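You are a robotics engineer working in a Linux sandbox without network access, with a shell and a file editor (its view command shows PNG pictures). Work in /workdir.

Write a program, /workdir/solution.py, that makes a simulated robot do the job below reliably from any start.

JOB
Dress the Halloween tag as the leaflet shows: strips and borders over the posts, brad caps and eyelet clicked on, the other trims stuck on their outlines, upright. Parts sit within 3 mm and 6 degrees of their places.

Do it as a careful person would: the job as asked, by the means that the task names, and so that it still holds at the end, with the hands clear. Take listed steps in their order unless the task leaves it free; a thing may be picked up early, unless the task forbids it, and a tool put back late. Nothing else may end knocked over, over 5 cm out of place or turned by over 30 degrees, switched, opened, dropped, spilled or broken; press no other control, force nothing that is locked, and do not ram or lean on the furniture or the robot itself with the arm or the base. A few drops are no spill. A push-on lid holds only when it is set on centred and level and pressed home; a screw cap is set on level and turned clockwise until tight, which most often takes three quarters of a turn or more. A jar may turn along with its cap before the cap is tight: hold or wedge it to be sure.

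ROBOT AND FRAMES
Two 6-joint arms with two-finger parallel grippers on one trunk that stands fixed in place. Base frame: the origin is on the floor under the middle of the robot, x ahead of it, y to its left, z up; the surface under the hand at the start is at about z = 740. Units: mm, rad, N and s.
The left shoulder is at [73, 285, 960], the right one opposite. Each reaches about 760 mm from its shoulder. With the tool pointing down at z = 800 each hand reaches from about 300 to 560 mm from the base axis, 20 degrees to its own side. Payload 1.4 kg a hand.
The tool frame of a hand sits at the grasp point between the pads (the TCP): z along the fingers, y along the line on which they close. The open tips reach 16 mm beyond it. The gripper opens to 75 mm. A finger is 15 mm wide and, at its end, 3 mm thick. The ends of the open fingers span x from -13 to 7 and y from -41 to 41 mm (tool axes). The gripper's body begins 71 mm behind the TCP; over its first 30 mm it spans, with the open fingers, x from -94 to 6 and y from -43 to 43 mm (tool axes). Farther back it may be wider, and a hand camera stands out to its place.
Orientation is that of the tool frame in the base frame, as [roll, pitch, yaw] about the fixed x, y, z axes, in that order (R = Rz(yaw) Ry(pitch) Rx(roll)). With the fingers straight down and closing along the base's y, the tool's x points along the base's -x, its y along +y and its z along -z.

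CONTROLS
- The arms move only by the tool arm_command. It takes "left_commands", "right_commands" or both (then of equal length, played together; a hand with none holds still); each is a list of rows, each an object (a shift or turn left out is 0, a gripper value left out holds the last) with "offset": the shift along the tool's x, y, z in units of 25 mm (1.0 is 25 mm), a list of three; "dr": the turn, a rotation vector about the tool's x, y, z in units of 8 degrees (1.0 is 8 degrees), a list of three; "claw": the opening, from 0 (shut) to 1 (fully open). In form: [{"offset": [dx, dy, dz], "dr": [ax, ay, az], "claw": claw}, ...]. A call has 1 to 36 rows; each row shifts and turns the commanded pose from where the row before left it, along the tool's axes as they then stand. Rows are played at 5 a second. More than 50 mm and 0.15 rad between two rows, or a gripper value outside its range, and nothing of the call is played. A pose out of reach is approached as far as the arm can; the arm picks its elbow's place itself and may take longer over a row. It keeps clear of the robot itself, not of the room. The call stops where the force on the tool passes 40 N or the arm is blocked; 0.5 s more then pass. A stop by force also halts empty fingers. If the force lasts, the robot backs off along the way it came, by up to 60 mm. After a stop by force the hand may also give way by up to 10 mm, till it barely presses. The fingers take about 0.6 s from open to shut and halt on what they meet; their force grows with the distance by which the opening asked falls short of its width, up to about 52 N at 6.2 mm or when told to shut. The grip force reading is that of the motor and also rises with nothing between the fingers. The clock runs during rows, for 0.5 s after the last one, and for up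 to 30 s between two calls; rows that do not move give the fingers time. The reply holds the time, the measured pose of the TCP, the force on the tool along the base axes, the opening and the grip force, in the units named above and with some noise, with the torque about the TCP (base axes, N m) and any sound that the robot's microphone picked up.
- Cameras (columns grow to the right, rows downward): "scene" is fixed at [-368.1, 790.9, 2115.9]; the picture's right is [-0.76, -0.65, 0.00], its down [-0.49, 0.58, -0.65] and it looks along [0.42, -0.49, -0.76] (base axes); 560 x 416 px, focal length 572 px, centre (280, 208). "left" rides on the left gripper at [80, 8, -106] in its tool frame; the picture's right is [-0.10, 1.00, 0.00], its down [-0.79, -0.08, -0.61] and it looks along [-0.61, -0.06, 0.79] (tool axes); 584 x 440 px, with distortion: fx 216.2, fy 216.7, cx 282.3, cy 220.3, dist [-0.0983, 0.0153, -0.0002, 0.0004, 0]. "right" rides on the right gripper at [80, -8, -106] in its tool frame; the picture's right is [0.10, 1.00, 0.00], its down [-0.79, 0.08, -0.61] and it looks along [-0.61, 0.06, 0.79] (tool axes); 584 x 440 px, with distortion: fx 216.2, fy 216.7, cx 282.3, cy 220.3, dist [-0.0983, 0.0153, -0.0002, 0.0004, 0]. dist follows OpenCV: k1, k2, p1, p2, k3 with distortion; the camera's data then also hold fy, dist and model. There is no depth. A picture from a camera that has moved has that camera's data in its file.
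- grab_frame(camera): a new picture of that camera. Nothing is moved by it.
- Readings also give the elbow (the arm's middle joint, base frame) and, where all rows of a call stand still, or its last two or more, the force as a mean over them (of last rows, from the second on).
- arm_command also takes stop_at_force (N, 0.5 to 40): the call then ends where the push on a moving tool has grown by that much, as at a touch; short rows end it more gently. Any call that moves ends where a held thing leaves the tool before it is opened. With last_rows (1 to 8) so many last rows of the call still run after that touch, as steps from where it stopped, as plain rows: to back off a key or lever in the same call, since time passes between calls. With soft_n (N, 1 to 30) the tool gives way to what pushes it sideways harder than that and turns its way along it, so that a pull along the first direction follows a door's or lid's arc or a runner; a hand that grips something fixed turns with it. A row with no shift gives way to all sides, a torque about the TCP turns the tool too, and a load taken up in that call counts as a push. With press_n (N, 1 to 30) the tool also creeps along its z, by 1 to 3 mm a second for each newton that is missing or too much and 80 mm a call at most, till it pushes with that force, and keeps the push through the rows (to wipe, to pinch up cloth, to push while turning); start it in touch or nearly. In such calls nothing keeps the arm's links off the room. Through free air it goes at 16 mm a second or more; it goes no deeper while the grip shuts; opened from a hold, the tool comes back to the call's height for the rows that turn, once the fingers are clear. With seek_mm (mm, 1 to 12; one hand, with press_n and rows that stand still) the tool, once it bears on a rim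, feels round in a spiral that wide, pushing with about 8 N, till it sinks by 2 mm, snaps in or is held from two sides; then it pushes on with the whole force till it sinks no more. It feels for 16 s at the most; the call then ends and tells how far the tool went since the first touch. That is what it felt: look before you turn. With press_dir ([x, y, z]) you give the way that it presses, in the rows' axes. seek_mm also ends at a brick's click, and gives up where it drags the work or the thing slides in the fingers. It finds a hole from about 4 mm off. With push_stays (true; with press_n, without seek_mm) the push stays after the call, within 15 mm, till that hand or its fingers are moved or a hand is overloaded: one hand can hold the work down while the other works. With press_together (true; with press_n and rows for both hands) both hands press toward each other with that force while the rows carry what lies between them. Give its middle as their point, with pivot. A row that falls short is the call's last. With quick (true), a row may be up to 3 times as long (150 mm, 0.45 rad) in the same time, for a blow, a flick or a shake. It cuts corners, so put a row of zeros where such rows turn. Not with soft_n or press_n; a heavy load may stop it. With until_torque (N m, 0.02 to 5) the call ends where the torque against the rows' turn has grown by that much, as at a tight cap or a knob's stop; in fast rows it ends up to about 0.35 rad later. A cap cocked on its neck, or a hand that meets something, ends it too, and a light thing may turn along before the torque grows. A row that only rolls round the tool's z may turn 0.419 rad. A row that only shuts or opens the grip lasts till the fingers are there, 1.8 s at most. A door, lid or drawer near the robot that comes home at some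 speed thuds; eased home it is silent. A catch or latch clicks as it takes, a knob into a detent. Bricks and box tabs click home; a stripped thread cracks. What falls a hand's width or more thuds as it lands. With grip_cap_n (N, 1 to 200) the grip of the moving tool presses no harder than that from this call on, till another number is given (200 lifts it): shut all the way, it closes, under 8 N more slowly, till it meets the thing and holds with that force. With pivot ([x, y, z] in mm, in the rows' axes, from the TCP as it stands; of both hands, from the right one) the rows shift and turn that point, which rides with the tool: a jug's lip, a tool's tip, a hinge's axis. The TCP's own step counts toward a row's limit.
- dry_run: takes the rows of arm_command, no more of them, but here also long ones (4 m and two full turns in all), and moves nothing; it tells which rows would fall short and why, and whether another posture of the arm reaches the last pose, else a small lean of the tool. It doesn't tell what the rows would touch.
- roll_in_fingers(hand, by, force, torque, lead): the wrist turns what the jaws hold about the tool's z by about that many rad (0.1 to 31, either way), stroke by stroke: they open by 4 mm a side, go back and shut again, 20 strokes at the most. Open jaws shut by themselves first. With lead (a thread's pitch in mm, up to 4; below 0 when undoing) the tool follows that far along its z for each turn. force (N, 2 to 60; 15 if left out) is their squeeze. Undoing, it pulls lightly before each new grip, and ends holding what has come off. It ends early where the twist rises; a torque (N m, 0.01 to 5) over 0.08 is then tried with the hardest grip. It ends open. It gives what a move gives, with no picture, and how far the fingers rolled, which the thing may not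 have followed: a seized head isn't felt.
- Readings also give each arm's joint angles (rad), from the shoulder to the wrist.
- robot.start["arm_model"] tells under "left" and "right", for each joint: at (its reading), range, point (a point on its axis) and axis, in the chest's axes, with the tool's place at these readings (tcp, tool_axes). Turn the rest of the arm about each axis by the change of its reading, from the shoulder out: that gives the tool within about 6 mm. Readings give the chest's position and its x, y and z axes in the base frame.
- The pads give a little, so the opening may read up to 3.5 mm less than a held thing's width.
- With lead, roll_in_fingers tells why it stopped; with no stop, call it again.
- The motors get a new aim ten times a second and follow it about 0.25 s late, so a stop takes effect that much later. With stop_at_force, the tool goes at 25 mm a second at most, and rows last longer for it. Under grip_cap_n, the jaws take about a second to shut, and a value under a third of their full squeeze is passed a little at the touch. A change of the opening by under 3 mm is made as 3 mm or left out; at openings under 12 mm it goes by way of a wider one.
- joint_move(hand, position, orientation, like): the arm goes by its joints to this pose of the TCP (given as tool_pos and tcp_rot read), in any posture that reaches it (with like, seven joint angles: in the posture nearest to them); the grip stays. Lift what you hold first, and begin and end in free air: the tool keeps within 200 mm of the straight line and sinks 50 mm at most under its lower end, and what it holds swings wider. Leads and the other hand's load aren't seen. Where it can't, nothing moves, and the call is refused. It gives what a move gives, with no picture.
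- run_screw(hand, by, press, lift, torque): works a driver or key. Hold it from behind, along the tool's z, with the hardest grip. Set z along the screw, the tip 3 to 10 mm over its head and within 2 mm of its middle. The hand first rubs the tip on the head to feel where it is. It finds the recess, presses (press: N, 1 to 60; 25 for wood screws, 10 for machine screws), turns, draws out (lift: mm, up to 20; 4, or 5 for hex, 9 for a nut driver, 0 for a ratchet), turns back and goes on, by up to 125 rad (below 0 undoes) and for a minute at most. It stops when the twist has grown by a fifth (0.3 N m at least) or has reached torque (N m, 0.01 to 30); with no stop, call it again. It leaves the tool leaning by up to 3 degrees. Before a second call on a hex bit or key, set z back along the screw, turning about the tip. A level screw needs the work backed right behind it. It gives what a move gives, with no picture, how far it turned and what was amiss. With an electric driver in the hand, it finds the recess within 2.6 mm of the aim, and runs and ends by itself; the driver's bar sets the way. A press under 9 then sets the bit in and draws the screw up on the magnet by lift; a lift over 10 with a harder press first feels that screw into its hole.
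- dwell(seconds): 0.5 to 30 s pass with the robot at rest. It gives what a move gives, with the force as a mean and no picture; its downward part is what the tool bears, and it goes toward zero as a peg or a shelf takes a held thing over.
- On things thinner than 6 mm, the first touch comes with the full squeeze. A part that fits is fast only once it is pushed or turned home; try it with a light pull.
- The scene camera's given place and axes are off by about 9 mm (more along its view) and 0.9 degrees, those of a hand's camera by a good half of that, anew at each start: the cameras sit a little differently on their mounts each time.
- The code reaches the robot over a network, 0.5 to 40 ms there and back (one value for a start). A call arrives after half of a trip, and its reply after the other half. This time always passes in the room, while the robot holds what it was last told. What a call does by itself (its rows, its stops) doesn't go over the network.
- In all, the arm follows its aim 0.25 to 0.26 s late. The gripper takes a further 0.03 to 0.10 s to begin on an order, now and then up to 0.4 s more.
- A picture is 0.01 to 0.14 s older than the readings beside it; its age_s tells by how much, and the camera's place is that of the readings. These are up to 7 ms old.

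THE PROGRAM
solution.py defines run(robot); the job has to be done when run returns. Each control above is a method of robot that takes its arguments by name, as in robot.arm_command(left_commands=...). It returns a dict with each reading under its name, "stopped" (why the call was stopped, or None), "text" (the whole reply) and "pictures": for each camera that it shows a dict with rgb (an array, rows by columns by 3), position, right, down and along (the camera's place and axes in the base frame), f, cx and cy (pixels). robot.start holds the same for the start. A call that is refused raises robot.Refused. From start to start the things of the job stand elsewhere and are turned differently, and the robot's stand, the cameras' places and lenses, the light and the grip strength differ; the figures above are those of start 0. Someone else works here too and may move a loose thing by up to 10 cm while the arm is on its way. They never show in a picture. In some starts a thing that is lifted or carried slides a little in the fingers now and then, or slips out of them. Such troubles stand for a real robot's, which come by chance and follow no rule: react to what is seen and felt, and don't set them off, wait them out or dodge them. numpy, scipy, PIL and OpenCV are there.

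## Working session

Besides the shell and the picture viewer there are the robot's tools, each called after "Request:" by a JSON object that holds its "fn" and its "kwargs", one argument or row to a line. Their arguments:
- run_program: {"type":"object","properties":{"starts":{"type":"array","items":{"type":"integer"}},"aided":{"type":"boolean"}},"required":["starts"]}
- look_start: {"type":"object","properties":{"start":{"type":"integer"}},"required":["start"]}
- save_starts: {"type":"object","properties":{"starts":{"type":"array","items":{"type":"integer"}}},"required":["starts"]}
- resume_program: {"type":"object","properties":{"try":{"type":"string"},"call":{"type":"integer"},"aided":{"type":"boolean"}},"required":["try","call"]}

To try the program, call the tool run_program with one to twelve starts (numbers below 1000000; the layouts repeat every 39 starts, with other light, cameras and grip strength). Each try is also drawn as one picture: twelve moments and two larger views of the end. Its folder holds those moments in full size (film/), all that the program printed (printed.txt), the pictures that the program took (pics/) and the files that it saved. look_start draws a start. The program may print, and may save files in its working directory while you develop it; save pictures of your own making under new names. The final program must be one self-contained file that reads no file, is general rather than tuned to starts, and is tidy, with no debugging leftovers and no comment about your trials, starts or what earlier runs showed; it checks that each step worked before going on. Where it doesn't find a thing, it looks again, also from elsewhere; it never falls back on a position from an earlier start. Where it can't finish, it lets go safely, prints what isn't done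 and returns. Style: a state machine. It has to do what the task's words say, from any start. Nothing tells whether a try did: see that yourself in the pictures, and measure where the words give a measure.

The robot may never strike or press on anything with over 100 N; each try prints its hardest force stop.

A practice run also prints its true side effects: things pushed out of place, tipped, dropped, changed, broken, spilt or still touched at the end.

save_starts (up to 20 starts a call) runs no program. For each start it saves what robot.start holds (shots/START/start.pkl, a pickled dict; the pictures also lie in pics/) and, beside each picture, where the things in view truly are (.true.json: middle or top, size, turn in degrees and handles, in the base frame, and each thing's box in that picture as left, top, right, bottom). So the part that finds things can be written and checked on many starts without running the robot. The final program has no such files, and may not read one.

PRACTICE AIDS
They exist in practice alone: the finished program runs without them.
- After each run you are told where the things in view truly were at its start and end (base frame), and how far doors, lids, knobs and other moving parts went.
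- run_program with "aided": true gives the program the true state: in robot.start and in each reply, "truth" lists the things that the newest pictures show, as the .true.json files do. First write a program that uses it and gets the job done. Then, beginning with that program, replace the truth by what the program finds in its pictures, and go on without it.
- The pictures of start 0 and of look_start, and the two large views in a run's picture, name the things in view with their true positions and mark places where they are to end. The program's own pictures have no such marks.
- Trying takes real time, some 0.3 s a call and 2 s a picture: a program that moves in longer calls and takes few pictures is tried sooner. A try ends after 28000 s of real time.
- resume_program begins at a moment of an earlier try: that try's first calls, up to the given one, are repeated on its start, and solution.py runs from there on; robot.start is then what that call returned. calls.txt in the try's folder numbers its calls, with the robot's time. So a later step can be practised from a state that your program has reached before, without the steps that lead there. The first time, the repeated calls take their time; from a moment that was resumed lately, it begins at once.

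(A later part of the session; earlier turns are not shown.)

```bash
cd /workdir && cat src/c_vision.py src/e_room.py
```

```text
# ---------------------------------------------------------------- pictures and pose fitting

SAMPLES = np.arange(-6, 7)
STEP_FILTER = -SAMPLES * np.exp(-SAMPLES ** 2 / 4.5)
STEP_FILTER /= STEP_FILTER[:6].sum()
LINE_FILTER = (1 - SAMPLES ** 2 / 5) * np.exp(-SAMPLES ** 2 / 10)
LINE_FILTER = (LINE_FILTER - LINE_FILTER.mean()) / 2.5
DISC = cv2.getStructuringElement(cv2.MORPH_ELLIPSE, (5, 5))
SOFT, BLOOM = 1.3, 0.4      # pixels: how much more hues are blurred, and how far edges may seem to grow
LUMA = np.float32([0.299, 0.587, 0.114])
BOARD_HUE = np.array([0.32, 0.43])
BOARD_SPOTS = np.array([(x, y, BOARD_Z) for x in range(-170, 141, 20) for y in range(-320, 321, 20) if abs(y) > 120 or x < -130])


@dataclass
class Fit:
    pose: np.ndarray        # in the tag's frame
    cov: np.ndarray         # in the thing's own axes
    score: float            # share of the probes in view that found their edge
    count: int              # how many did
    weakest: float = 0.0    # that share among those that face along x, or along y

    @property
    def sure(self):
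        return self.score > 0.45 and self.weakest > 0.35 and self.count >= 15


class View:
    """One picture of a hand camera, with the camera's place and what stands in its way."""

    def __init__(self, picture):
        self.rgb = np.asarray(picture["rgb"], np.float32)
        self.focal = np.array([picture["f"], picture.get("fy", picture["f"])])
        self.centre = np.array([picture["cx"], picture["cy"]]) - 0.5
        self.dist = np.array(picture.get("dist", np.zeros(5)), float)
        self.pose, self.anchored = np.eye(4), False     # anchored: the tag has told the pose
        self.hand, self.things = [], []                 # bodies with their poses

    def heed(self, things):
        self.things = things

    def project(self, points):
        local = carry(inv(self.pose), points)
        xy = local[..., :2] / np.maximum(local[..., 2:], 1.0)
        x, y = xy[..., :1], xy[..., 1:]
        r2 = np.minimum(x * x + y * y, 9)
        k1, k2, p1, p2, k3 = self.dist
        xy = xy * (1 + r2 * (k1 + r2 * (k2 + r2 * k3)))
        xy += np.concatenate([2 * p1 * x * y + p2 * (r2 + 2 * x * x), 2 * p2 * x * y + p1 * (r2 + 2 * y * y)], -1)
        return np.where(local[..., 2:] > 5, xy * self.focal + self.centre, -1e4)

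    def rays(self, pixels):
        matrix = np.array([[self.focal[0], 0, self.centre[0]], [0, self.focal[1], self.centre[1]], [0, 0, 1]])
        xy = cv2.undistortPointsIter(np.reshape(pixels, (-1, 1, 2)).astype(float), matrix, self.dist,
                                     None, None, (3, 20, 1e-6)).reshape(-1, 2)
        return unit(at_height(xy, 1) @ self.pose[:3, :3].T)

    def on_plane(self, pixels, z):
        eye, rays = self.pose[:3, 3], self.rays(pixels)
        return eye + rays * ((z - eye[2]) / np.minimum(rays[:, 2], -1e-3))[:, None]

    def reach(self, pose, mm):
        """How many pixels to search for a thing that may be so far from this pose."""
        point = pose[:3, 3]
        return np.clip(mm * np.linalg.norm(self.project(point + np.eye(3)) - self.project(point), ord=2), 2.5, 9)

    def layers(self):
        """The colours, and what must be added to make the brightness as blurred as the camera makes the hues."""
        luma = self.rgb @ LUMA
        return np.dstack([self.rgb, cv2.GaussianBlur(luma, (0, 0), SOFT) - luma])

    def sample(self, pixels, soft=False):
        pixels = np.asarray(pixels, np.float32)
        values = cv2.remap(self.layers, pixels.reshape(len(pixels), -1, 2), None, cv2.INTER_CUBIC,
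                           borderMode=cv2.BORDER_REPLICATE).reshape(*pixels.shape[:-1], 4)
        return values[..., :3] + values[..., 3:] * soft

    def sees(self, points, margin=1.0):
        pixels = self.project(points)
        seen = (pixels > 4).all(1) & (pixels < np.array(self.rgb.shape[1::-1]) - 5).all(1)
        eye = self.pose[:3, 3]
        rays = unit(points - eye)
        for solid, pose in self.hand + self.things:
            toward = carry(pose, solid.centre) - eye
            near = seen & ((rays @ toward) ** 2 > toward @ toward - (solid.radius + 2 * margin) ** 2)
            if near.any():
                back = inv(pose)
                seen[near] = ~solid.hides(carry(back, eye), carry(back, points[near]), margin)
        return seen

    def silhouette(self, solid, pose):
        """Probes round the outline that a convex body shows."""
        pixels = self.project(carry(pose, solid.corners))
        local = carry(inv(self.pose) @ pose, solid.corners)
        if (local[:, 2] < 5).any():
            return NO_PROBES
        order = cv2.convexHull((local[:, :2] / local[:, 2:]).astype(np.float32), returnPoints=False).ravel()
        order = np.r_[order, order[0]]
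        corners = solid.corners[order]
        run = np.r_[0, np.cumsum(np.linalg.norm(np.diff(pixels[order], axis=0), axis=1))]
        count = int(np.clip(run[-1] / 3, 16, 160))
        marks = (np.arange(count) + 0.5) / count * run[-1]
        points = np.stack([np.interp(marks, run, corners[:, k]) for k in range(3)], 1)
        along = unit(np.diff(corners, axis=0))[np.searchsorted(run, marks) - 1]
        outward = unit(np.cross(along, points - carry(inv(pose), self.pose[:3, 3])))
        return probe_rows(points, along, outward, solid.tint)

    def probes(self, shape, pose):
        """The shape's probes that this picture should show."""
        eye = carry(inv(pose), self.pose[:3, 3])
        rim = shape.rim.copy()
        rim[((eye - rim[:, :3]) * rim[:, 6:9]).sum(1) > 0, 2] = shape.foot
        groups = [rim, shape.marks[shape.marks[:, 2] < eye[2]] if shape.facing_up else shape.marks]
        if eye[2] < -0.35 * norm(eye):
            groups.append(shape.beneath)
        for solid in shape.solids:
            rows = self.silhouette(solid, pose)
            for other in shape.solids:
                if other is not solid:
                    rows = rows[~other.hides(eye, rows[:, :3], 0.3 if other.tint is solid.tint else -0.3)]
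            groups.append(rows)
        rows = np.concatenate(groups)
        return rows[self.sees(carry(pose, rows[:, :3]))] if len(rows) else rows

    def measure(self, rows, pose, reach):
        """Look for each probe's edge across its line, up to reach pixels away.

        Gives the offsets in pixels, their rates of change with the pose and with the blooming
        of edges, the contrasts, and which probes were fit to be used.
        """
        points, turn = carry(pose, rows[:, :3]), pose[:3, :3]
        pixels = self.project(points)
        rate = np.stack([self.project(points + 0.05 * axis) - pixels for axis in turn.T], -1) / 0.05
        along = unit(np.einsum("nij,nj->ni", rate, rows[:, 3:6]))
        across = np.c_[along[:, 1], -along[:, 0]]
        scale = np.einsum("ni,nij,nj->n", across, rate, rows[:, 6:9])
        across *= np.sign(scale)[:, None]
        width, room = rows[:, 12] * abs(scale), rows[:, 13] * abs(scale)
        pitch = np.maximum(np.maximum(0.5, width / 5), reach / 12)
        half = int(math.ceil(reach / max(0.5, reach / 12))) + 1
        offsets = np.arange(-half - 6, half + 7) * pitch[:, None]
        line = pixels[:, None] + offsets[..., None] * across[:, None]
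        hue_only = abs(rows[:, 9:12].sum(1))[:, None, None] < 0.1
        profile = sum(self.sample(line + side * along[:, None], hue_only) for side in (-0.8, 0, 0.8)) / 3 + 12
        signal = np.log(np.maximum(profile, 1)) if reach > 3 else profile / profile.mean(1, keepdims=True)
        windows = np.lib.stride_tricks.sliding_window_view(signal, 13, 1)
        change = np.einsum("nsck,nk->nsc", windows, np.where(rows[:, 12:13] > 0, LINE_FILTER, STEP_FILTER))
        answer = np.einsum("nsc,nc->ns", change, rows[:, 9:12])
        glare = profile[:, 6:-6].min(2).max(1) > 205
        either = np.maximum(answer, change.mean(2) * 0.7)
        answer = np.where((glare & (rows[:, 9] > 0))[:, None], either, answer)
        left, middle, right, offsets = answer[:, :-2], answer[:, 1:-1], answer[:, 2:], offsets[:, 7:-7]
        peaks = (middle >= left) & (middle > right) & (abs(offsets) <= np.minimum(reach + 0.5, room)[:, None])
        merit = np.where(peaks, middle * np.exp(-0.5 * (offsets / reach) ** 2), -1)
        pick = np.arange(len(rows)), merit.argmax(1)
        bend = np.minimum(left[pick] - 2 * middle[pick] + right[pick], -1e-9)
        offset = offsets[pick] + pitch * np.clip(0.5 * (left[pick] - right[pick]) / bend, -1, 1)
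        gradient = np.einsum("ni,nij->nj", across, rate)
        usable = room >= min(reach, 8)
        contrast = np.where((merit[pick] > 0) & usable, middle[pick], 0)
        return offset, np.c_[gradient, np.cross(rows[:, :3], gradient), width == 0], contrast, usable

    def fit(self, shape, guess, cov, reach=5.0, start=None):
        """Move a shape from its guessed pose, with that covariance, onto its edges in the picture."""
        pose, prior = guess if start is None else start, np.linalg.inv(block_diag(cov, BLOOM ** 2))
        reaches = np.geomspace(reach, 1.5, 2 + int(2.2 * math.log(reach / 1.5)))
        for reach in reaches:
            rows = self.probes(shape, pose)
            if len(rows) < 6:
                return Fit(guess, cov, 0.0, 0)
            offset, rate, contrast, usable = self.measure(rows, pose, reach)
            trust = np.clip(contrast / shape.contrast - 0.5, 0, 1)
            moved, step = np.r_[untwist(inv(guess) @ pose), 0], np.zeros(7)
            for slack in np.geomspace(reach, max(0.3, reach / 6), 5):
                miss = offset - rate @ step
                weight = trust / (1 + (miss / slack) ** 2) ** 2
                weight *= min(1, 60 / (weight.sum() + 1e-9)) / max(0.35, reach / 5) ** 2
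                known = prior + rate.T @ (rate * weight[:, None])
                step = np.linalg.solve(known, rate.T @ (weight * offset) - prior @ moved)
            pose = pose @ twist(step[:6])
        found = (abs(offset - rate @ step) < 0.8) & (contrast > shape.contrast * 0.7)
        facing = rows[:, 6:8] ** 2
        return Fit(pose, np.linalg.inv(known)[:6, :6], found.sum() / max(usable.sum(), 1), int(found.sum()),
                   ((found @ facing + 1) / (usable @ facing + 1)).min())

    def best_fit(self, shape, guess, cov, reach):
        """The best of the fits from the guess and from poses that are a little off it."""
        def merit(fit):
            moved = untwist(inv(guess) @ fit.pose)
            return (fit.score + fit.weakest / 2) * min(fit.count, 30) - 0.25 * moved @ np.linalg.solve(cov, moved)

        points, steps = self.probes(shape, guess)[:, :3], 1.2 * np.linalg.cholesky(cov).T
        pixels, starts = self.project(carry(guess, points)), [guess]
        for start in (guess @ twist(step) for step in (*steps, *-steps)):
            starts += [start] * bool((abs(self.project(carry(start, points)) - pixels) > 2).any())
        return max([self.fit(shape, guess, cov, reach), *(self.fit(shape, guess, cov, 2.3, start) for start in starts)], key=merit)

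    def section(self, plane, half, step):
        """A square of the x-y plane of this pose as a picture in log colour, and where it is in view."""
        count = 4 * int(half / step / 4 + 1)
        axis = np.arange(-count, count + 1, 4) * step
        coarse = carry(plane, at_height(np.stack(np.meshgrid(axis, axis, indexing="ij"), -1).reshape(-1, 2), 0))
        layers = np.c_[self.project(coarse), self.sees(coarse, 2.0)].reshape(len(axis), -1, 3).astype(np.float32)
        layers = cv2.warpAffine(layers, np.eye(2, 3) * 4, (2 * count + 1,) * 2)
        return np.log(np.maximum(self.sample(layers[..., :2]), 0) + 12), layers[..., 2] > 0.99

    def shadow(self, plane, size, step, bodies):
        """The cells of such a section in which these bodies show."""
        mask, back = np.zeros((size, size), np.uint8), inv(plane)
        eye = carry(back, self.pose[:3, 3])
        for corners in bodies:
            corners = carry(back, corners)
            cells = (eye + (corners - eye) / np.maximum(1 - corners[:, 2:] / eye[2], 0.05))[:, :2] / step + size // 2
            cv2.fillConvexPoly(mask, cv2.convexHull(np.round(cells[:, ::-1] * 8).astype(np.int32)), 1, shift=3)
        return mask

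    def scan(self, shape, centre, half, z, yaws, step=1.25, count=3):
        """Likely poses of a flat shape that lies at height z, up to half away from the centre."""
        rows = np.r_[shape.marks, shape.rim]
        rows = rows[::1 + len(rows) // 130]
        border = int(np.linalg.norm(rows[:, :2], axis=1).max() / step) + 2
        image, seen = self.section(flat(*centre[:2], z + rows[:, 2].max()), half + border * step, step)
        size = len(image) - 2 * border

        @functools.lru_cache(None)
        def slopes(tint):
            level = cv2.GaussianBlur(image @ np.float32(tint), (0, 0), 0.8)
            return np.gradient(level)

        @functools.lru_cache(None)
        def answer(tint, heading):
            along_x, along_y = slopes(tint)
            steep = np.hypot(along_x, along_y) + 1e-6
            facing = -(along_x * math.cos(heading * math.pi / 8) + along_y * math.sin(heading * math.pi / 8)) / steep
            value = np.maximum(facing, 0) ** 4 * np.minimum(steep / (0.3 * shape.contrast), 1) ** 2
            return np.where(seen, cv2.dilate(value, np.ones((3, 3))), np.float32(0.4))

        scores = np.zeros((len(yaws), size, size), np.float32)
        for score, yaw in zip(scores, yaws):
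            cells = np.round(rows[:, :3] @ rot(EZ * yaw).T / step).astype(int) + border
            headings = np.round((np.arctan2(rows[:, 7], rows[:, 6]) + yaw) * 8 / math.pi).astype(int) % 16
            for (i, j, _), heading, tint in zip(cells, headings, rows[:, 9:12]):
                score += answer(tuple(tint), heading)[i:i + size, j:j + size]
        best, poses = cv2.GaussianBlur(scores.max(0), (0, 0), 0.7) / len(rows), []
        while len(poses) < count and best.max() > 0.5:
            i, j = np.unravel_index(best.argmax(), best.shape)
            poses.append(flat(*(centre[:2] + (np.array([i, j]) - size // 2) * step), z, yaws[scores[:, i, j].argmax()]))
            cv2.circle(best, (int(j), int(i)), int(12 / step), 0, -1)
        return poses

    def board_hue(self):
        points = BOARD_SPOTS[self.sees(BOARD_SPOTS, 3.0)]
        return np.median(-np.diff(np.log(self.sample(self.project(points)) + 12)), 0) if len(points) > 20 else BOARD_HUE

    def likeness(self, image, hue):
        """How far each cell of a section has this hue, from -1 to 1."""
        chroma, along = -np.diff(image) - self.board_hue, unit(hue) / norm(hue)
        return np.float32(np.clip((chroma @ along - 1.3 * abs(chroma @ (along[::-1] * (1, -1))) - 0.22) / 0.15, -1, 1))

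    def patches(self, known):
        """Small patches of each hue, off the bodies known to have it: the hue and a point on the line of sight."""
        plane, step, found = flat(0, -130, 0), 2.5, []
        image, seen = self.section(plane, 480, step)
        for hue, bodies in known.items():
            free = cv2.dilate(self.shadow(plane, len(image), step, bodies), np.ones((3, 3))) == 0
            mask = cv2.morphologyEx(np.float32(seen & free & (self.likeness(image, hue) > 0.3)), cv2.MORPH_CLOSE, DISC)
            level = cv2.GaussianBlur(mask, (0, 0), 2.4) - cv2.GaussianBlur(mask, (0, 0), 8)
            for cell in np.argwhere((level > 0.22) & (level == cv2.dilate(level, np.ones((7, 7))))):
                found.append((hue, carry(plane, (*(cell - len(image) // 2) * step, 0))))
        return found


class Portrait:
    """A square of a picture, faced straight on, that is compared with how round parts would look there."""

    STEP, PLAY = 0.8, 9

    def __init__(self, view, point, hue, pale_bodies):
        toward = unit(view.pose[:3, 3] - point)
        across = unit(np.cross(view.pose[:3, 1], toward))
        self.view, self.plane = view, frame(point, np.array([across, np.cross(toward, across), toward]).T)
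        image, seen = view.section(self.plane, 31, self.STEP)
        image, self.size = cv2.GaussianBlur(image, (0, 0), 0.7), len(image)
        middle = np.s_[self.size // 2 - 10:self.size // 2 + 11]
        self.share_seen = seen[middle, middle].mean()
        plain = seen & (view.shadow(self.plane, self.size, self.STEP, pale_bodies) == 0)
        yellow = image[..., 1] - image[..., 2]
        grey = plain * np.clip((np.percentile(yellow[plain] if plain.any() else yellow, 30) - yellow - 0.03) / 0.04, -1, 1)
        body = view.likeness(image, hue)
        spot = -body
        if hue == GOLD_HUE:
            hollow = cv2.morphologyEx(image[..., :2].mean(2), cv2.MORPH_BLACKHAT, np.ones((9, 9)))
            body, spot = cv2.morphologyEx(body, cv2.MORPH_CLOSE, DISC), 1 + 3 * np.clip((hollow - 0.2) / 0.2, -1, 1)
            spot = np.where(body > 0, spot, -2)
        self.evidence = np.float32(np.dstack([body, spot, 0.6 * grey]) * seen[..., None])

    def match(self, kind, turn):
        """The share of the part that is borne out when it is turned so, and where its middle then lies."""
        size, local = self.size - 2 * self.PLAY, self.plane[:3, :3].T @ turn
        solids = sorted(kind.shape.solids, key=lambda solid: (local @ solid.centre)[2])
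        layers = [(solid.corners, 2 * (solid.tint is GREY)) for solid in solids]
        spot = kind.shape.marks if local[2, 2] > 0.15 else kind.shape.beneath if local[2, 2] < -0.35 else NO_PROBES
        template = np.zeros((size, size, 3), np.uint8)
        for corners, layer in layers + [(spot[:, :3], 1)] * bool(len(spot)):
            cells = (corners - kind.middle) @ local[1::-1].T / self.STEP + size // 2
            cv2.fillConvexPoly(template, cv2.convexHull(np.round(cells * 8).astype(np.int32)), np.eye(3)[layer] * 255, cv2.LINE_AA, 3)
        template = cv2.erode(template, np.ones((2, 2))) / np.float32(255)
        scores = cv2.matchTemplate(self.evidence, template, cv2.TM_CCORR)
        cell = np.array(np.unravel_index(scores.argmax(), scores.shape))
        shift = (cell - self.PLAY + 0.5) * self.STEP
        return scores.max() * self.STEP ** 2 / (200 if kind.hue == GOLD_HUE else 420), carry(self.plane, (*shift, 0))


# ---------------------------------------------------------------- keeping clear

def blocks(half_x, half_y, top, *centres):
    return [prism(box(-half_x, half_x, -half_y, half_y) + centre, BOARD_Z, top) for centre in pairs(*centres)]


# What is built onto the board: the tag with its posts and its nest, and the stands that the parts come on.
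POST_BODIES = [prism(ring(2.5, 8, post), 0, POST_HEIGHT) for post in POSTS]
FIXTURES = [prism(BOARD, TABLE_Z, BOARD_Z), prism(TAG_OUTLINE, BOARD_Z, 0), *POST_BODIES,
            *blocks(11, 3, 0, 65, 63, 65, -63, -82, 63, -82, -63), *blocks(3, 10, 0, 123, 24, 123, -24, -123, 24, -123, -24),
            *blocks(5, 5, STAND_Z, 60, 105, 60, -105, -60, 105, -60, -105), *blocks(6, 6, STAND_Z, 35, 200, 35, 260),
            *blocks(10.5, 6, STAND_Z, 100, 200, 100, 260), *blocks(21, 32, STAND_Z, -40, 230),
            *blocks(3, 11, STAND_Z, -124, 230), *blocks(9, 12, STAND_Z, 95, -190, 95, -270),
            *blocks(9, 9, STAND_Z, 20, -170, 20, -230, 20, -290), *blocks(10, 10, STAND_Z, -60, -230)]
LEAFLET_FOOT, LEAFLET_LEAN, LEAFLET_TOP, LEAFLET_HALF_WIDTH = 164, 25 * DEG, 262, 215
LEAFLET = pairs(0, -13, 128, 262, 200, -13).repeat(2, 0)
LEAFLET = np.c_[LEAFLET[:, 0] + LEAFLET_FOOT, [LEAFLET_HALF_WIDTH, -LEAFLET_HALF_WIDTH] * 3, LEAFLET[:, 1]]
FLOOR = at_height(box(-600, TABLE_FRONT, -700, 700), TABLE_Z)
CLOTH = prism(pairs(150, -470, 170, -420, 210, -397, 258, -352, 330, -400, 330, -560, 165, -550), TABLE_Z, 40)
WALL = prism(box(-520, 360, -700, -610), TABLE_Z, 1000)
SHELF_CORNER = (146, 0, 890)        # the upper front edge of the robot's own shoulder plate, in the base frame
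BODY_ROOM = 4.0


def skin(rings, pitch):
    """Points round a body that is given as rectangles: z, x range, y range."""
    return np.concatenate([edge(box(*cut[1:]), cut[0], LIGHT, pitch)[:, :3] for cut in rings] +
                          [at_height(box(*cut[1:]), cut[0]) for cut in rings])


def finger_rings(*levels):
    return [[np.interp(-z, -FINGER_CUTS[:, 0], column) for column in FINGER_CUTS.T] for z in levels]


FINGER_SKIN = np.r_[skin(finger_rings(TIP, 12, 9, 6, 3, 0), 3.5), skin(finger_rings(-4, -8, -13, -18, -24, -32), 7)]
BODY_SKIN = np.r_[skin([(-43, -92, 8, -36, 36), (-64, -94, 11, -45, 45), (-125, -94, 11, -45, 45), (-190, -94, 11, -45, 45)], 18),
                  skin([(z, 66, 102, -24, 24) for z in (-97, -138)], 10)]


@functools.lru_cache(256)
def finger_points(gap):
    return np.r_[FINGER_SKIN + EY * gap / 2, (FINGER_SKIN + EY * gap / 2) * (1, -1, 1)]


class Relief:
    """The heights of all that a hand must keep off, as maps with cells of 1 mm."""

    CORNER, CELLS = np.array([-520, -700]), (880, 1400)

    def __init__(self, bodies, base=None):
        heights = np.full(self.CELLS, TABLE_Z, np.float32)
        self.highest = max(corners[:, 2].max() for corners in bodies)
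        for corners in sorted([*bodies, CLOTH, WALL], key=lambda corners: corners[:, 2].max()):
            outline = np.round((corners[:, :2] - self.CORNER)[:, ::-1] * 8).astype(np.int32)
            cv2.fillConvexPoly(heights, cv2.convexHull(outline), float(corners[:, 2].max()), shift=3)
        x, y = (np.arange(count) + low for count, low in zip(self.CELLS, self.CORNER))
        slope = np.minimum((x[x > LEAFLET_FOOT] - LEAFLET_FOOT) / math.tan(LEAFLET_LEAN) + TABLE_Z + 10, LEAFLET_TOP)
        heights[np.ix_(x > LEAFLET_FOOT, abs(y) < LEAFLET_HALF_WIDTH)] = slope[:, None]
        if base is not None:
            shelf = carry(base, SHELF_CORNER)
            heights[x < shelf[0]] = np.maximum(heights[x < shelf[0]], shelf[2])
        self.maps = {0: heights}

    def height(self, points, margin=0):
        """The ground under points, taking in what stands up to the margin aside."""
        if margin not in self.maps:
            self.maps[margin] = cv2.dilate(self.maps[0], cv2.getStructuringElement(cv2.MORPH_ELLIPSE, (2 * margin + 1,) * 2))
        cells = np.clip(np.round(np.asarray(points)[..., :2] - self.CORNER).astype(int), 0, np.array(self.CELLS) - 1)
        return self.maps[margin][cells[..., 0], cells[..., 1]]

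    def over(self, points, margin=0):
        return (points[..., 2] - self.height(points, margin)).min(-1)

    def room(self, tool, gap, margin=1):
        """How far the hand could sink from this pose before it touches."""
        return min(self.over(carry(tool, finger_points(round(gap))), margin), self.over(carry(tool, BODY_SKIN), 5) - BODY_ROOM)


def raised(tool, points, level):
    """The tool lifted until none of these points that ride with it is under the level."""
    return shifted(tool, EZ * max(0.0, level - carry(tool, points)[:, 2].min()))


def route(arm, relief, start, goal, gap, load=NO_POINTS):
    """Joint angles that lead from one pose over everything to another, or None."""
    points = np.r_[finger_points(round(gap))[::3], BODY_SKIN, load]
    level = relief.highest + 12

    def leg(a, b):
        ends = arm.joints_for(a), arm.joints_for(b)
        if ends[0] is None or ends[1] is None:
            return None
        count = int(max(norm(b[:3, 3] - a[:3, 3]) / 28, abs(ends[1] - ends[0]).max() / 0.085, norm(rotvec(inv(a) @ b)) / 0.085)) + 2
        goals = []
        for time in np.arange(1, count + 1) / count:
            share = time - math.sin(2 * math.pi * time) / (4 * math.pi)
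            swung = arm.pose_at(ends[0] + (ends[1] - ends[0]) * share)
            straight = frame(a[:3, 3] + (b[:3, 3] - a[:3, 3]) * share, swung[:3, :3])
            for pose in (raised(straight, points, level), raised(swung, points, level)):
                q = arm.joints_for(pose)
                if q is not None and relief.over(carry(pose, points), 5) > 3:
                    break
            else:
                return None
            goals.append(q)
        return goals

    up, down = raised(start, points, level), raised(goal, points, level)
    hubs = [arm.base() @ frame((x, -arm.sign * y, z), tool_turn(arm.sign * yaw * DEG, 10 * DEG))
            for x, y, z, yaw in ((360, 230, 850, 15), (330, 300, 940, 0), (340, 100, 900, 35))]
    for stops in ([], *([hub] for hub in hubs), *([shifted(up, EZ * 70), hub, shifted(down, EZ * 70)] for hub in hubs)):
        stops = [up, *stops, down]
        legs = [leg(a, b) for a, b in zip(stops, stops[1:])]
        if None not in legs:
            rise = [arm.joints_for(blend(start, up, share)) for share in (0.1, 0.25, 0.5, 0.8, 1, 1)]
            fall = [arm.joints_for(blend(down, goal, share)) for share in (0.4, 0.75, 1)]
            goals = rise * int(up[2, 3] > start[2, 3] + 4) + sum(legs, []) + fall * int(down[2, 3] > goal[2, 3] + 1)
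            return [q for q in goals if q is not None]
    return None
```

```bash
cd /workdir && cat src/f_bench.py src/g_plan.py
```

```text
# ---------------------------------------------------------------- what lies where

STANDS = [(STRIP, 0, 105), (STRIP, 0, -105), (PUMPKINS, 100, 230), (BONES, 35, 230), (CAT, -40, 230), (BAT, -124, 230),
          (POISON, 95, -190), (VENOM, 95, -270)]
SIGHT, FAR_SIGHT = 240.0, 330.0     # how far a round part cannot be missed, and can still be told
PALE_FIXTURES = [corners for corners in FIXTURES if corners[:, 2].max() == STAND_Z] + [LEAFLET, FLOOR]


def tipped(degrees, heading=0.0):
    """The turn that leans a part's axis so far toward this heading."""
    return rot(EZ * heading) @ rot(EY * degrees * DEG)


def lean_of(pose):
    return math.acos(np.clip(pose[2, 2], -1, 1))


# How a round part may rest: its lean in degrees, the headings to try, whether it is propped on something,
# and the handicap of that guess.
RESTS = [(CAP, 0, 1, False, 0), (CAP, 180, 1, False, 0), (CAP, 90, 12, False, 0.08),
         (EYELET, 92, 24, False, 0), (EYELET, 120, 12, True, 0.12), (EYELET, 65, 12, True, 0.15),
         (EYELET, 0, 1, False, 0.2), (EYELET, 180, 1, False, 0.2),
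         *((kind, *rest) for kind in ROSETTES
           for rest in ((0, 1, False, 0), (25, 8, True, 0.06), (180, 1, False, 0.12), (90, 8, False, 0.12)))]


def sighted(eye, point, height):
    """Where the line of sight through a point has this height."""
    return eye + (point - eye) * (eye[2] - height) / (eye[2] - point[2])


def levels_along(ground, eye, point, above):
    """The levels on which a thing may lie whose middle, so far above them, is on this line of sight."""
    def near(level):
        return set(np.round(ground.height(sighted(eye, point, level + above)[:2] + ring(3, 4))).tolist())

    met = {level for level in set.union(*map(near, (TABLE_Z, BOARD_Z, STAND_Z))) if level < 15}
    return [level for level in met if level in near(level)] or sorted(met)[:1]


def settled(ground, eye, kind, pose):
    """A propped part, slid along the line of sight to where it just touches the ground."""
    steps = np.arange(-12.0, 12.5)
    shifts = steps[:, None] * unit(pose[:3, 3] - eye)
    gaps = ground.over(carry(pose, kind.filling) + shifts[:, None])
    return shifted(pose, shifts[np.argmin(abs(gaps) + 0.15 * abs(steps))])


def is_propped(pose):
    return 4 < (lean_of(pose) / DEG) % 90 < 86


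def level_spread(pose, mm, degrees, yaw=0.0):
    """Covariance of a pose in its own axes, from its scatter along and about level axes with this yaw."""
    own = np.kron(np.eye(2), pose[:3, :3].T @ rot(EZ * yaw))
    return own @ spread(mm, degrees) @ own.T


def resting_doubt(pose, sideways, propped, yaw=15.0):
    """Covariance of a thing that lies level or else is propped on something."""
    height, lean = (3.0, 20.0) if propped else (0.3, 0.5)
    return level_spread(pose, (sideways, sideways, height), (lean, lean, yaw))


@dataclass(eq=False)
class Item:
    """One part of the kit, where it was last seen."""
    kind: Kind
    pose: np.ndarray
    distance: float = math.inf                      # from how far
    placed: bool = False
    failed: list = field(default_factory=list)      # the poses of the tool from which it could not be taken

    @property
    def middle(self):
        return carry(self.pose, self.kind.middle)

    def corners(self):
        return [carry(self.pose, body.corners) for body in self.kind.bodies]

    def off_sight(self, eye, point):
        """How far it lies beside the line of sight through a point."""
        return norm(np.cross(self.middle - eye, unit(point - eye)))


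class Bench:
    """The parts that have been found, kept up to date from each picture."""

    def __init__(self):
        self.items = []

    def loose(self, kind):
        return [item for item in self.items if item.kind is kind and not item.placed]

    def bodies(self, but=None):
        return FIXTURES + [corners for item in self.items if item is not but for corners in item.corners()]

    def blockers(self, but=None):
        return [(body, item.pose) for item in self.items if item is not but for body in item.kind.bodies]

    def ground(self, but=None):
        """The heights of what may bear a loose part."""
        flats = [corners for item in self.items if item is not but and not item.kind.round for corners in item.corners()]
        return Relief([corners for corners in FIXTURES if corners[:, 2].max() < POST_HEIGHT] + flats)

    def identify(self, view, ground, hue, point):
        """The round part that best explains a patch of this hue, or None."""
        eye, guesses, results = view.pose[:3, 3], [], []
        pale = PALE_FIXTURES + [corners for item in self.items if not item.kind.round for corners in item.corners()]
        for level in levels_along(ground, eye, point, 7):
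            portrait = Portrait(view, sighted(eye, point, level + 7), hue, pale)
            for kind, lean, count, propped, handicap in RESTS:
                if kind.hue == hue and portrait.share_seen > 0.85:
                    turns = [tipped(lean, 2 * math.pi * k / count) for k in range(count)]
                    share, middle, turn = max(((*portrait.match(kind, turn), turn) for turn in turns), key=first)
                    middle = sighted(eye, middle, level + ((kind.middle - kind.corners) @ turn[2]).max())
                    guesses.append((share - handicap, kind, frame(middle - turn @ kind.middle, turn), propped))
        for merit, kind, guess, propped in guesses:
            if merit > max(0.4, max(map(first, guesses)) - 0.15):
                fit = view.fit(kind.shape, guess, resting_doubt(guess, 2.0, propped), view.reach(guess, 2.0))
                if fit.score > 0.3 and merit + 0.5 * fit.score > 0.85:
                    pose = settled(ground, eye, kind, fit.pose) if propped else fit.pose
                    results.append((merit + 0.5 * fit.score, Item(kind, pose, norm(pose[:3, 3] - eye))))
        return max(results, key=first)[1] if results else None

    def notice(self, view):
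        """Take in the round parts that a picture shows anew or from nearer, and forget those that are gone."""
        eye, ground = view.pose[:3, 3], self.ground()
        known = {hue: [corners for item in self.items if item.kind.hue == hue and (item.placed or not item.kind.round)
                       for corners in item.corners()] + [LEAFLET, FLOOR] + POST_BODIES * (hue == GOLD_HUE) for hue in HUES}
        view.heed([])
        patches = view.patches(known)
        for item in [item for item in self.items if item.kind.round and not item.placed]:
            distance = norm(item.middle - eye)
            if distance < min(SIGHT, 1.2 * item.distance) and self.in_view(view, item):
                if not any(hue == item.kind.hue and item.off_sight(eye, point) < 12 for hue, point in patches):
                    self.items.remove(item)
        for hue, point in patches:
            same = [item for item in self.items if item.kind.round and item.kind.hue == hue and item.off_sight(eye, point) < 12]
            old = min(same, key=lambda item: item.off_sight(eye, point), default=None)
            if old is None and norm(point - eye) < FAR_SIGHT or old and norm(old.middle - eye) < 0.85 * old.distance:
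                view.heed(self.blockers(but=old))
                new = self.identify(view, ground, hue, point)
                if new:
                    self.enter(new, old)

    def enter(self, new, old=None):
        """Note a sighting; it stands for any loose part that was thought to be in that spot."""
        twins = [item for item in self.items if item.kind.round and norm(item.middle - new.middle) < 11]
        old = old or next(iter(twins), None)
        if old is None:
            self.items.append(new)
        elif not old.placed:
            old.kind, old.pose, old.distance = new.kind, new.pose, new.distance
            self.items = [item for item in self.items if item is old or item.placed or item not in twins]

    def in_view(self, view, item):
        view.heed(self.blockers(but=item))
        return view.sees(item.middle + at_height(ring(8, 6), 3), 2.0).all()

    def fit(self, view, item, cov, slack):
        """Fit a part that is within the slack of where it is thought to be."""
        view.heed(self.blockers(but=item))
        return view.best_fit(item.kind.shape, item.pose, cov, view.reach(item.pose, slack))

    def seek(self, view, item, centre):
        """The pose of a flat part that lies anyhow around this point, or None."""
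        kind, eye, ground, results = item.kind, view.pose[:3, 3], self.ground(but=item), []
        view.heed(self.blockers(but=item))
        step = min(3.0 / kind.radius, 0.15)
        count = int(math.pi / step / (2 if kind is STRIP else 1))
        guesses = [(item.pose, is_propped(item.pose))]
        for found in view.scan(kind.shape, centre, 115, -1.0, np.arange(-count, count + 1) * step):
            for level, propped in ((STAND_Z, False), (0, False), (BOARD_Z, False), (TABLE_Z, False), (-1, True)):
                top = sighted(eye, found[:3, 3] + EZ * kind.height, level + kind.height)
                guesses.append((flat(*top[:2], level, yaw_of(found)), propped))
        for guess, propped in guesses:
            if abs(ground.over(carry(guess, kind.filling))) < (12 if propped else 1.6):
                fit = view.fit(kind.shape, guess, resting_doubt(guess, 3.0, propped, 4.0), view.reach(guess, 3.0))
                if fit.sure:
                    pose = settled(ground, eye, kind, fit.pose) if propped else fit.pose
                    results.append((fit.count * fit.score * (0.8 if propped else 1.0), pose))
        return max(results, key=first)[1] if results else None

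    def confirm(self, view, item):
        """Find a part anew in a picture that was aimed at it; tell whether it is there."""
        item.distance = math.inf
        self.notice(view)
        if not item.kind.round:
            pose = self.seek(view, item, item.pose[:3, 3])
            item.pose = item.pose if pose is None else pose
            return pose is not None
        return item in self.items and item.distance < math.inf


# ---------------------------------------------------------------- planning a move

class Fix(enum.Enum):
    POSTS = "over its posts"
    CLICK = "clicked on"
    GLUE = "stuck on"
    NONE = "set aside"


@dataclass(eq=False)
class Place:
    """Where a part is to go, and how it is fixed there."""
    kind: Kind
    pose: np.ndarray
    fix: Fix
    item: Item = None
    tries: int = 0


def leaflet():
    """The places in the order of the leaflet."""
    return [Place(STRIP, flat(-12, -50, 0), Fix.POSTS), Place(STRIP, flat(-12, 50, 0), Fix.POSTS),
            Place(BONES, flat(76, 0, 3), Fix.POSTS), Place(PUMPKINS, flat(-100, 0, 3), Fix.POSTS),
            *(Place(CAP, flat(*post, 6), Fix.CLICK) for post in POSTS),
            Place(CAT, flat(33, 0, 0), Fix.GLUE), Place(BAT, flat(48.7, -10, 5), Fix.GLUE),
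            Place(POISON, flat(-20, 20.5, 0), Fix.GLUE), Place(VENOM, flat(-20, -20.5, 0), Fix.GLUE),
            *(Place(kind, flat(-59, y, 0), Fix.GLUE) for kind, y in zip(ROSETTES, (28, 0, -28))),
            Place(EYELET, flat(*EYELET_HOLE, 0), Fix.CLICK)]


@dataclass(eq=False)
class Hold:
    pose: np.ndarray        # of the part, in the tool's frame
    width: float
    cost: float = 0.0


@dataclass
class Stance:
    cost: float
    tool: np.ndarray
    gap: float              # how far the fingers may open there


@dataclass
class Plan:
    cost: float
    arm: Arm
    hold: Hold
    pick: Stance
    place: Place


TILTS = (-33, -26, -17, -8, 0, 8, 16, 22, 28, 34, 39, 44, 48)       # degrees; beyond them the hand meets the ground
PAD = pairs(7, TIP, -7, TIP, -32, -13, 7, -13)                      # a finger's inner face, in the tool's x and z
PAD_EDGES = ConvexHull(PAD).equations
PAD_SPOTS = np.stack(np.meshgrid(np.arange(-10, 9, 0.5), np.arange(4, 18, 0.2)), -1).reshape(-1, 2)
PICK_GAPS = ((14, 3, 0.0), (14, 1, 0.3), (10, 1, 0.7), (6, 1, 1.8))     # opening beyond the width, margin, cost
PUT_GAPS = ((7, 2, 0.0), (7, 1, 0.2), (4, 1, 0.7), (3, 0, 1.5))
ENGAGED = 8.0           # a part whose holes are this low on the posts may be let go
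HOVER = 22.0
LYING = {kind: 92 if kind is EYELET else 90 for kind in (CAP, EYELET, *ROSETTES)}     # degrees of lean


def cheapest(options):
    return min(filter(None, options), key=lambda option: option.cost, default=None)


def tilt_cost(degrees):
    return ((degrees - 6) / 30) ** 2


def strain(q):
    """How awkward the arm stands."""
    near = np.maximum(0.25 - np.minimum(q - JOINT_LOW, JOINT_HIGH - q), 0).sum()
    return (max(0.0, 1.05 - q[2]) / 0.28) ** 2 + 4 * near + 0.2 * abs(q[5]) + 0.3 * abs(q[4] - math.pi / 2)


def upward(tilt):
    """The vertical in the x and z of a tool that is tilted by so many degrees."""
    return -np.array([math.sin(tilt * DEG), math.cos(tilt * DEG)])


@functools.lru_cache(None)
def pad_spot(wall, tilt, *floors):
    """Where on the pads the middle of a part's wall lies best, and what the rest of the wall costs.

    The tool has this tilt against the part.  Each floor is a tilt against the ground and how far
    below the middle of the wall the fingers may then reach.
    """
    spots = PAD_SPOTS
    for against, depth in floors:
        spots = spots[(spots @ upward(against)) - (PAD @ upward(against)).min() <= depth]
    if not len(spots):
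        return None, math.inf
    samples = spots[:, None] + np.linspace(-0.5, 0.5, 7)[:, None] * (wall[1] - wall[0]) * upward(tilt)
    inside = -1.5 * np.log(np.exp((samples @ PAD_EDGES[:, :2].T + PAD_EDGES[:, 2]) / 1.5).sum(-1))
    cover = (1 - np.exp(-np.maximum(inside + 1, 0) / 2.5)).mean(1)
    x, z = spots[cover.argmax()]
    return np.array([x, 0, z]), 0.5 / max(cover.max() - 0.12, 1e-3)


def slants(place):
    """By how many degrees a part may lean when it is brought to this place."""
    if place.fix is Fix.NONE:
        return (0, 5, -5, 9, -9) + (15, -15, 22, -22) * (lean_of(place.pose) < 0.1) if place.kind.round else (0,)
    return (0, 3, -3, 6, -6) if place.fix is Fix.POSTS else (0, 7, 10, 12, 14, 16, 18) if place.kind is EYELET else (0,)


def standing(kind, lean):
    """How high the middle of its wall lies when a round part leans by so many degrees."""
    return float(((EZ * np.mean(kind.wall) - kind.corners) @ tipped(lean)[2]).max())


@functools.lru_cache(None)
def flat_holds(kind):
    middle, holds = np.mean(kind.wall), []
    rolls = (0, 4, -4, 7, -7, 10, -10, 13, -13, 16, -16) if kind.tips < 0 else (0,)
    for (x, y, heading, width), flip, tilt, roll, lift in itertools.product(kind.grips, (-90, 90), TILTS, rolls, (0, 1.7)):
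        spot, cost = pad_spot(kind.wall, tilt, (tilt, middle - kind.tips - lift))
        if cost < 5:
            turn = tool_turn((heading + flip) * DEG, tilt * DEG, roll * DEG)
            tool = frame((x, y, middle - width / 2 * abs(turn[2, 1])) - turn @ spot, turn)
            holds.append(Hold(inv(tool), width, cost + 2 * tilt_cost(tilt) + abs(roll) / 5 + math.hypot(x, y) / 25))
    return sorted(holds, key=lambda hold: hold.cost)


@functools.lru_cache(None)
def round_holds(kind, lean, goal_lean, final, leans):
    """Holds that take a round part from one lean to another; all angles in degrees."""
    middle, holds = np.mean(kind.wall), {}
    for tilt, sign, goal_sign, slant, lift in itertools.product(TILTS, (1, -1), (1, -1), leans, (0, 2.0, 4.0)):
        against = (tilt + sign * lean + 180) % 360 - 180
        put_tilt = (against - goal_sign * goal_lean - slant + 180) % 360 - 180
        if TILTS[0] - 1 <= put_tilt <= TILTS[-1] + 1:
            depth = middle - kind.tips if final else standing(kind, goal_sign * goal_lean + slant) - 1.5
            spot, cost = pad_spot(kind.wall, against, (tilt, standing(kind, lean) - 1.5 - lift), (put_tilt, depth))
            if cost < 5:
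                turn = tool_turn(0, against * DEG)
                hold = Hold(inv(frame(EZ * middle - turn @ spot, turn)), 2 * kind.radius,
                            cost + tilt_cost(tilt) + tilt_cost(put_tilt))
                holds.setdefault((against, *spot), hold)
    return sorted(holds.values(), key=lambda hold: hold.cost)


def resting(kind, x, y, lean=0, heading=0.0):
    """The place of a part that is set aside on the board."""
    turn = tipped(lean, heading)
    return Place(kind, frame((x, y, BOARD_Z + standing(kind, lean)) - turn @ EZ * np.mean(kind.wall), turn), Fix.NONE)


class Planner:
    """Chooses the hand, the hold and the poses that bring one part toward its place."""

    def __init__(self, arms, bench, item):
        self.arms, self.item, self.kind = arms, item, item.kind
        self.poses = {arm: arm.pose for arm in arms}
        self.relief = Relief(bench.bodies(but=item), arms[0].base())
        self.spins = np.array([flat(0, 0, 0, turn * DEG) for turn in range(0, 360, 15 if self.kind.round else 360)])
        self.here = Place(self.kind, item.pose, Fix.NONE)
        if self.kind.round:
            lean = round(lean_of(item.pose) / DEG) * is_propped(item.pose) or 90 * round(lean_of(item.pose) / DEG / 90)
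            turn = tipped(LYING[self.kind] if lean == 90 else lean, math.atan2(item.pose[1, 2], item.pose[0, 2]) * (0 < lean < 180))
            self.here.pose = frame(item.middle - turn @ self.kind.middle, turn)
        self.pick, self.put, self.direct = map(functools.lru_cache(None), (self.pick, self.put, self.direct))

    def stance(self, arm, tools, costs, width, gaps, room, rise=0.0):
        """The best of these tool poses that is in reach and clear, if need be by rising.

        It is better for being like the pose that the hand has, and worse for being like one that has failed.
        """
        def like(other):
            apart = np.linalg.norm(tools[:, :3, 3] - other[:3, 3], axis=1)
            return np.exp(((tools[:, :3, :3] * other[:3, :3]).sum((1, 2)) - 3) / 0.12 - (apart / 90) ** 2)

        options, best = [], None
        costs = costs + 0.6 * (1 - like(self.poses[arm])) + 2.5 * sum(map(like, self.item.failed))
        for k in np.flatnonzero((tools[:, 2, 2] < -0.6) & (abs(tools[:, 2, 1]) < 0.45)):
            q = arm.joints_for(tools[k], 0.06)
            if q is not None:
                options.append((costs[k] + strain(q) + self.kind.round * abs(tools[k, 2, 1]) * 8, tools[k]))
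        for cost, tool in sorted(options, key=first):
            if best and cost > best.cost:
                break
            lack = max(0.0, room - self.relief.room(tool, width, 0))
            if lack <= rise and arm.joints_for(shifted(tool, EZ * HOVER), 0.03) is not None:
                for extra, margin, price in gaps:
                    needed = max(lack, room - self.relief.room(tool, min(width + extra, FULL_GAP), margin))
                    if needed <= rise:
                        best = cheapest([best, Stance(cost + price + 0.2 * needed, shifted(tool, EZ * needed), width + extra)])
                    if needed <= lack:
                        break
        return best

    def pick(self, arm, hold, place, askew=False):
        """Where the tool must stand to take the part."""
        turns = [about(self.kind.middle, EX * roll * DEG) for roll in ((0, 8, -8, 16, -16) if askew else (0,))]
        tools = np.concatenate([place.pose @ self.spins @ turn @ inv(hold.pose) for turn in turns])
        return self.stance(arm, tools, 0.0, hold.width, PICK_GAPS, 0.8)

    def put(self, arm, hold, place, room=0.6):
        """Where the tool must stand for the part to be at its place."""
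        kind, back = self.kind, inv(hold.pose)
        closing = unit(back[:3, 1] * (1, 1, 0))
        axis = closing if kind.round else np.cross(closing, EZ)
        upright = place.pose @ self.spins @ flat(0, 0, 0, math.atan2(closing[0], closing[1]) * kind.round)
        poses = np.concatenate([upright @ about(kind.anchors.mean(0), axis * slant * DEG) for slant in slants(place)])
        if place.fix is Fix.NONE:
            poses[:, 2, 3] = 0.3 + carry(place.pose, kind.corners)[:, 2].min() - (poses[:, 2, :3] @ kind.corners.T).min(1)
        rise = 3.0 * (place.fix is Fix.NONE)
        if place.fix is Fix.POSTS:
            poses[:, 2, 3] += 1.5
            rise, room = ENGAGED - 1.5 - place.pose[2, 3], room + 0.6
        return self.stance(arm, poses @ back, np.abs(slants(place)).repeat(len(upright)) / 5, hold.width, PUT_GAPS, room, rise)

    def direct(self, start, place):
        """The best single move from one place to another, or None."""
        kind, best = self.kind, None
        leans = (round(lean_of(end.pose) / DEG) for end in (start, place))
        askew = kind.round and start is self.here and place.fix is Fix.NONE and lean_of(start.pose) < 45 * DEG
        holds = round_holds(kind, *leans, place.fix is not Fix.NONE, slants(place)) if kind.round else flat_holds(kind)
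        for hold, arm in itertools.product(holds, self.arms):
            if best and hold.cost > best.cost - 1.0:
                break
            pick = self.pick(arm, hold, start, askew)
            put = pick and self.put(arm, hold, place)
            if put:
                best = cheapest([best, Plan(hold.cost + pick.cost + put.cost + 0.3 * arm.parked, arm, hold, pick, place)])
        return best

    def spots(self):
        """Free spots on the board, the handiest first."""
        grid = np.stack(np.meshgrid(np.arange(-150, 130, 10), np.arange(-290, 300, 10)), -1).reshape(-1, 2)
        around = np.concatenate([ring(radius, 2 * radius) for radius in range(2, 31, 4)])
        free, spots = grid[(self.relief.height(grid[:, None] + around) == BOARD_Z).all(1)], []
        for spot in sorted(free, key=lambda spot: norm(spot) + 0.5 * norm(spot - self.item.middle[:2])):
            if all(norm(spot - other) > 55 for other in spots):
                spots.append(spot)
        return spots[:8]

    def rests(self):
        """Places where the part may be set aside, in groups, each with where it would have to go next."""
        kind = self.kind
        if not kind.round:
            stands = [Place(kind, flat(x, y, STAND_Z), Fix.NONE) for owner, x, y in STANDS if owner is kind]
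            for group in (stands, *([resting(kind, *spot, 0, yaw * DEG) for yaw in (0, 45, -45, 90, -90)] for spot in self.spots)):
                yield [(rest, None) for rest in group if norm(rest.pose[:3, 3] - self.item.pose[:3, 3]) > 8
                       and self.relief.over(carry(rest.pose, kind.filling * 1.1), 3) > -0.5]
            return
        if kind is not EYELET and lean_of(self.item.pose) < 125 * DEG:
            yield from ([(resting(kind, *spot), None)] for spot in self.spots)
        for spot in self.spots:
            upright = None if kind is EYELET else resting(kind, *spot)
            yield [(resting(kind, *spot, LYING[kind], heading * DEG), upright) for heading in range(0, 360, 30)]

    def by_rest(self, reach, place):
        """The best move to a rest from which the part can go on; reach gives the move to a rest."""
        def onward(*stops):
            stops = list(filter(None, stops))
            plans = (self.direct(a, b) for a, b in zip(stops, stops[1:]))
            return sum(plan.cost if plan else math.inf for plan in plans)

        found = []
        for group in self.rests():
            ahead = [(onward(rest, then, place), rest) for rest, then in group if then is None or reach(rest)]
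            plans = [(cost, reach(rest)) for cost, rest in ahead if cost < math.inf]
            found += filter(None, [cheapest(replace(plan, cost=plan.cost + cost) for cost, plan in plans if plan)])
            if len(found) == 4:
                break
        return cheapest(found)

    def plan(self, place):
        """The next move; where the direct one is awkward, a way over a rest is weighed against it."""
        plan = self.direct(self.here, place)
        if plan and (plan.cost < 10.5 or self.kind.round):
            return plan
        return cheapest([plan, self.by_rest(lambda rest: self.direct(self.here, rest), place)])

    def again(self, old, place):
        """The next move after a closer look; the rest that was chosen stays, if it is still free and needed."""
        rest = old.place
        if rest is not place and self.relief.over(carry(rest.pose, self.kind.filling), 5) > -1:
            plan = self.direct(self.here, rest)
            if plan and not (self.kind.round and self.direct(self.here, place)):
                return plan
        return self.plan(place)

    def aside(self, arm, hold, place):
        """Where a part that is in the hand can be set aside."""
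        def reach(rest):
            put = self.put(arm, hold, rest)
            return put and Plan(put.cost, arm, hold, None, rest)

        return self.by_rest(reach, place)


def viewpoint(arms, relief, point, turn):
    """A hand and a pose from which its camera looks at a point, if it can from a side turned by so much."""
    options = []
    for arm, yaw, tilt, distance in itertools.product(arms, range(-90, 91, 30), (-10, 5, 20, 35), (200, 240)):
        away = point - carry(arm.base(), (60, -300 * arm.sign, 0))
        rotation, mount = tool_turn(math.atan2(away[1], away[0]) + yaw * DEG, tilt * DEG), arm.mount()
        tool = frame(point - rotation @ (mount[:3, 2] * distance + mount[:3, 3]), rotation)
        tool = raised(tool, np.r_[BODY_SKIN, FINGERTIP], relief.highest + 18)
        q = arm.joints_for(tool, 0.1)
        if q is not None and relief.room(tool, FULL_GAP, 5) > 8:
            cost = strain(q) + abs(yaw - turn) / 40 + tilt / 20 + distance / 50 + 0.5 * arm.parked
            options.append((cost, arm, tool))
    return min(options, key=first, default=(0, None, None))[1:]
```

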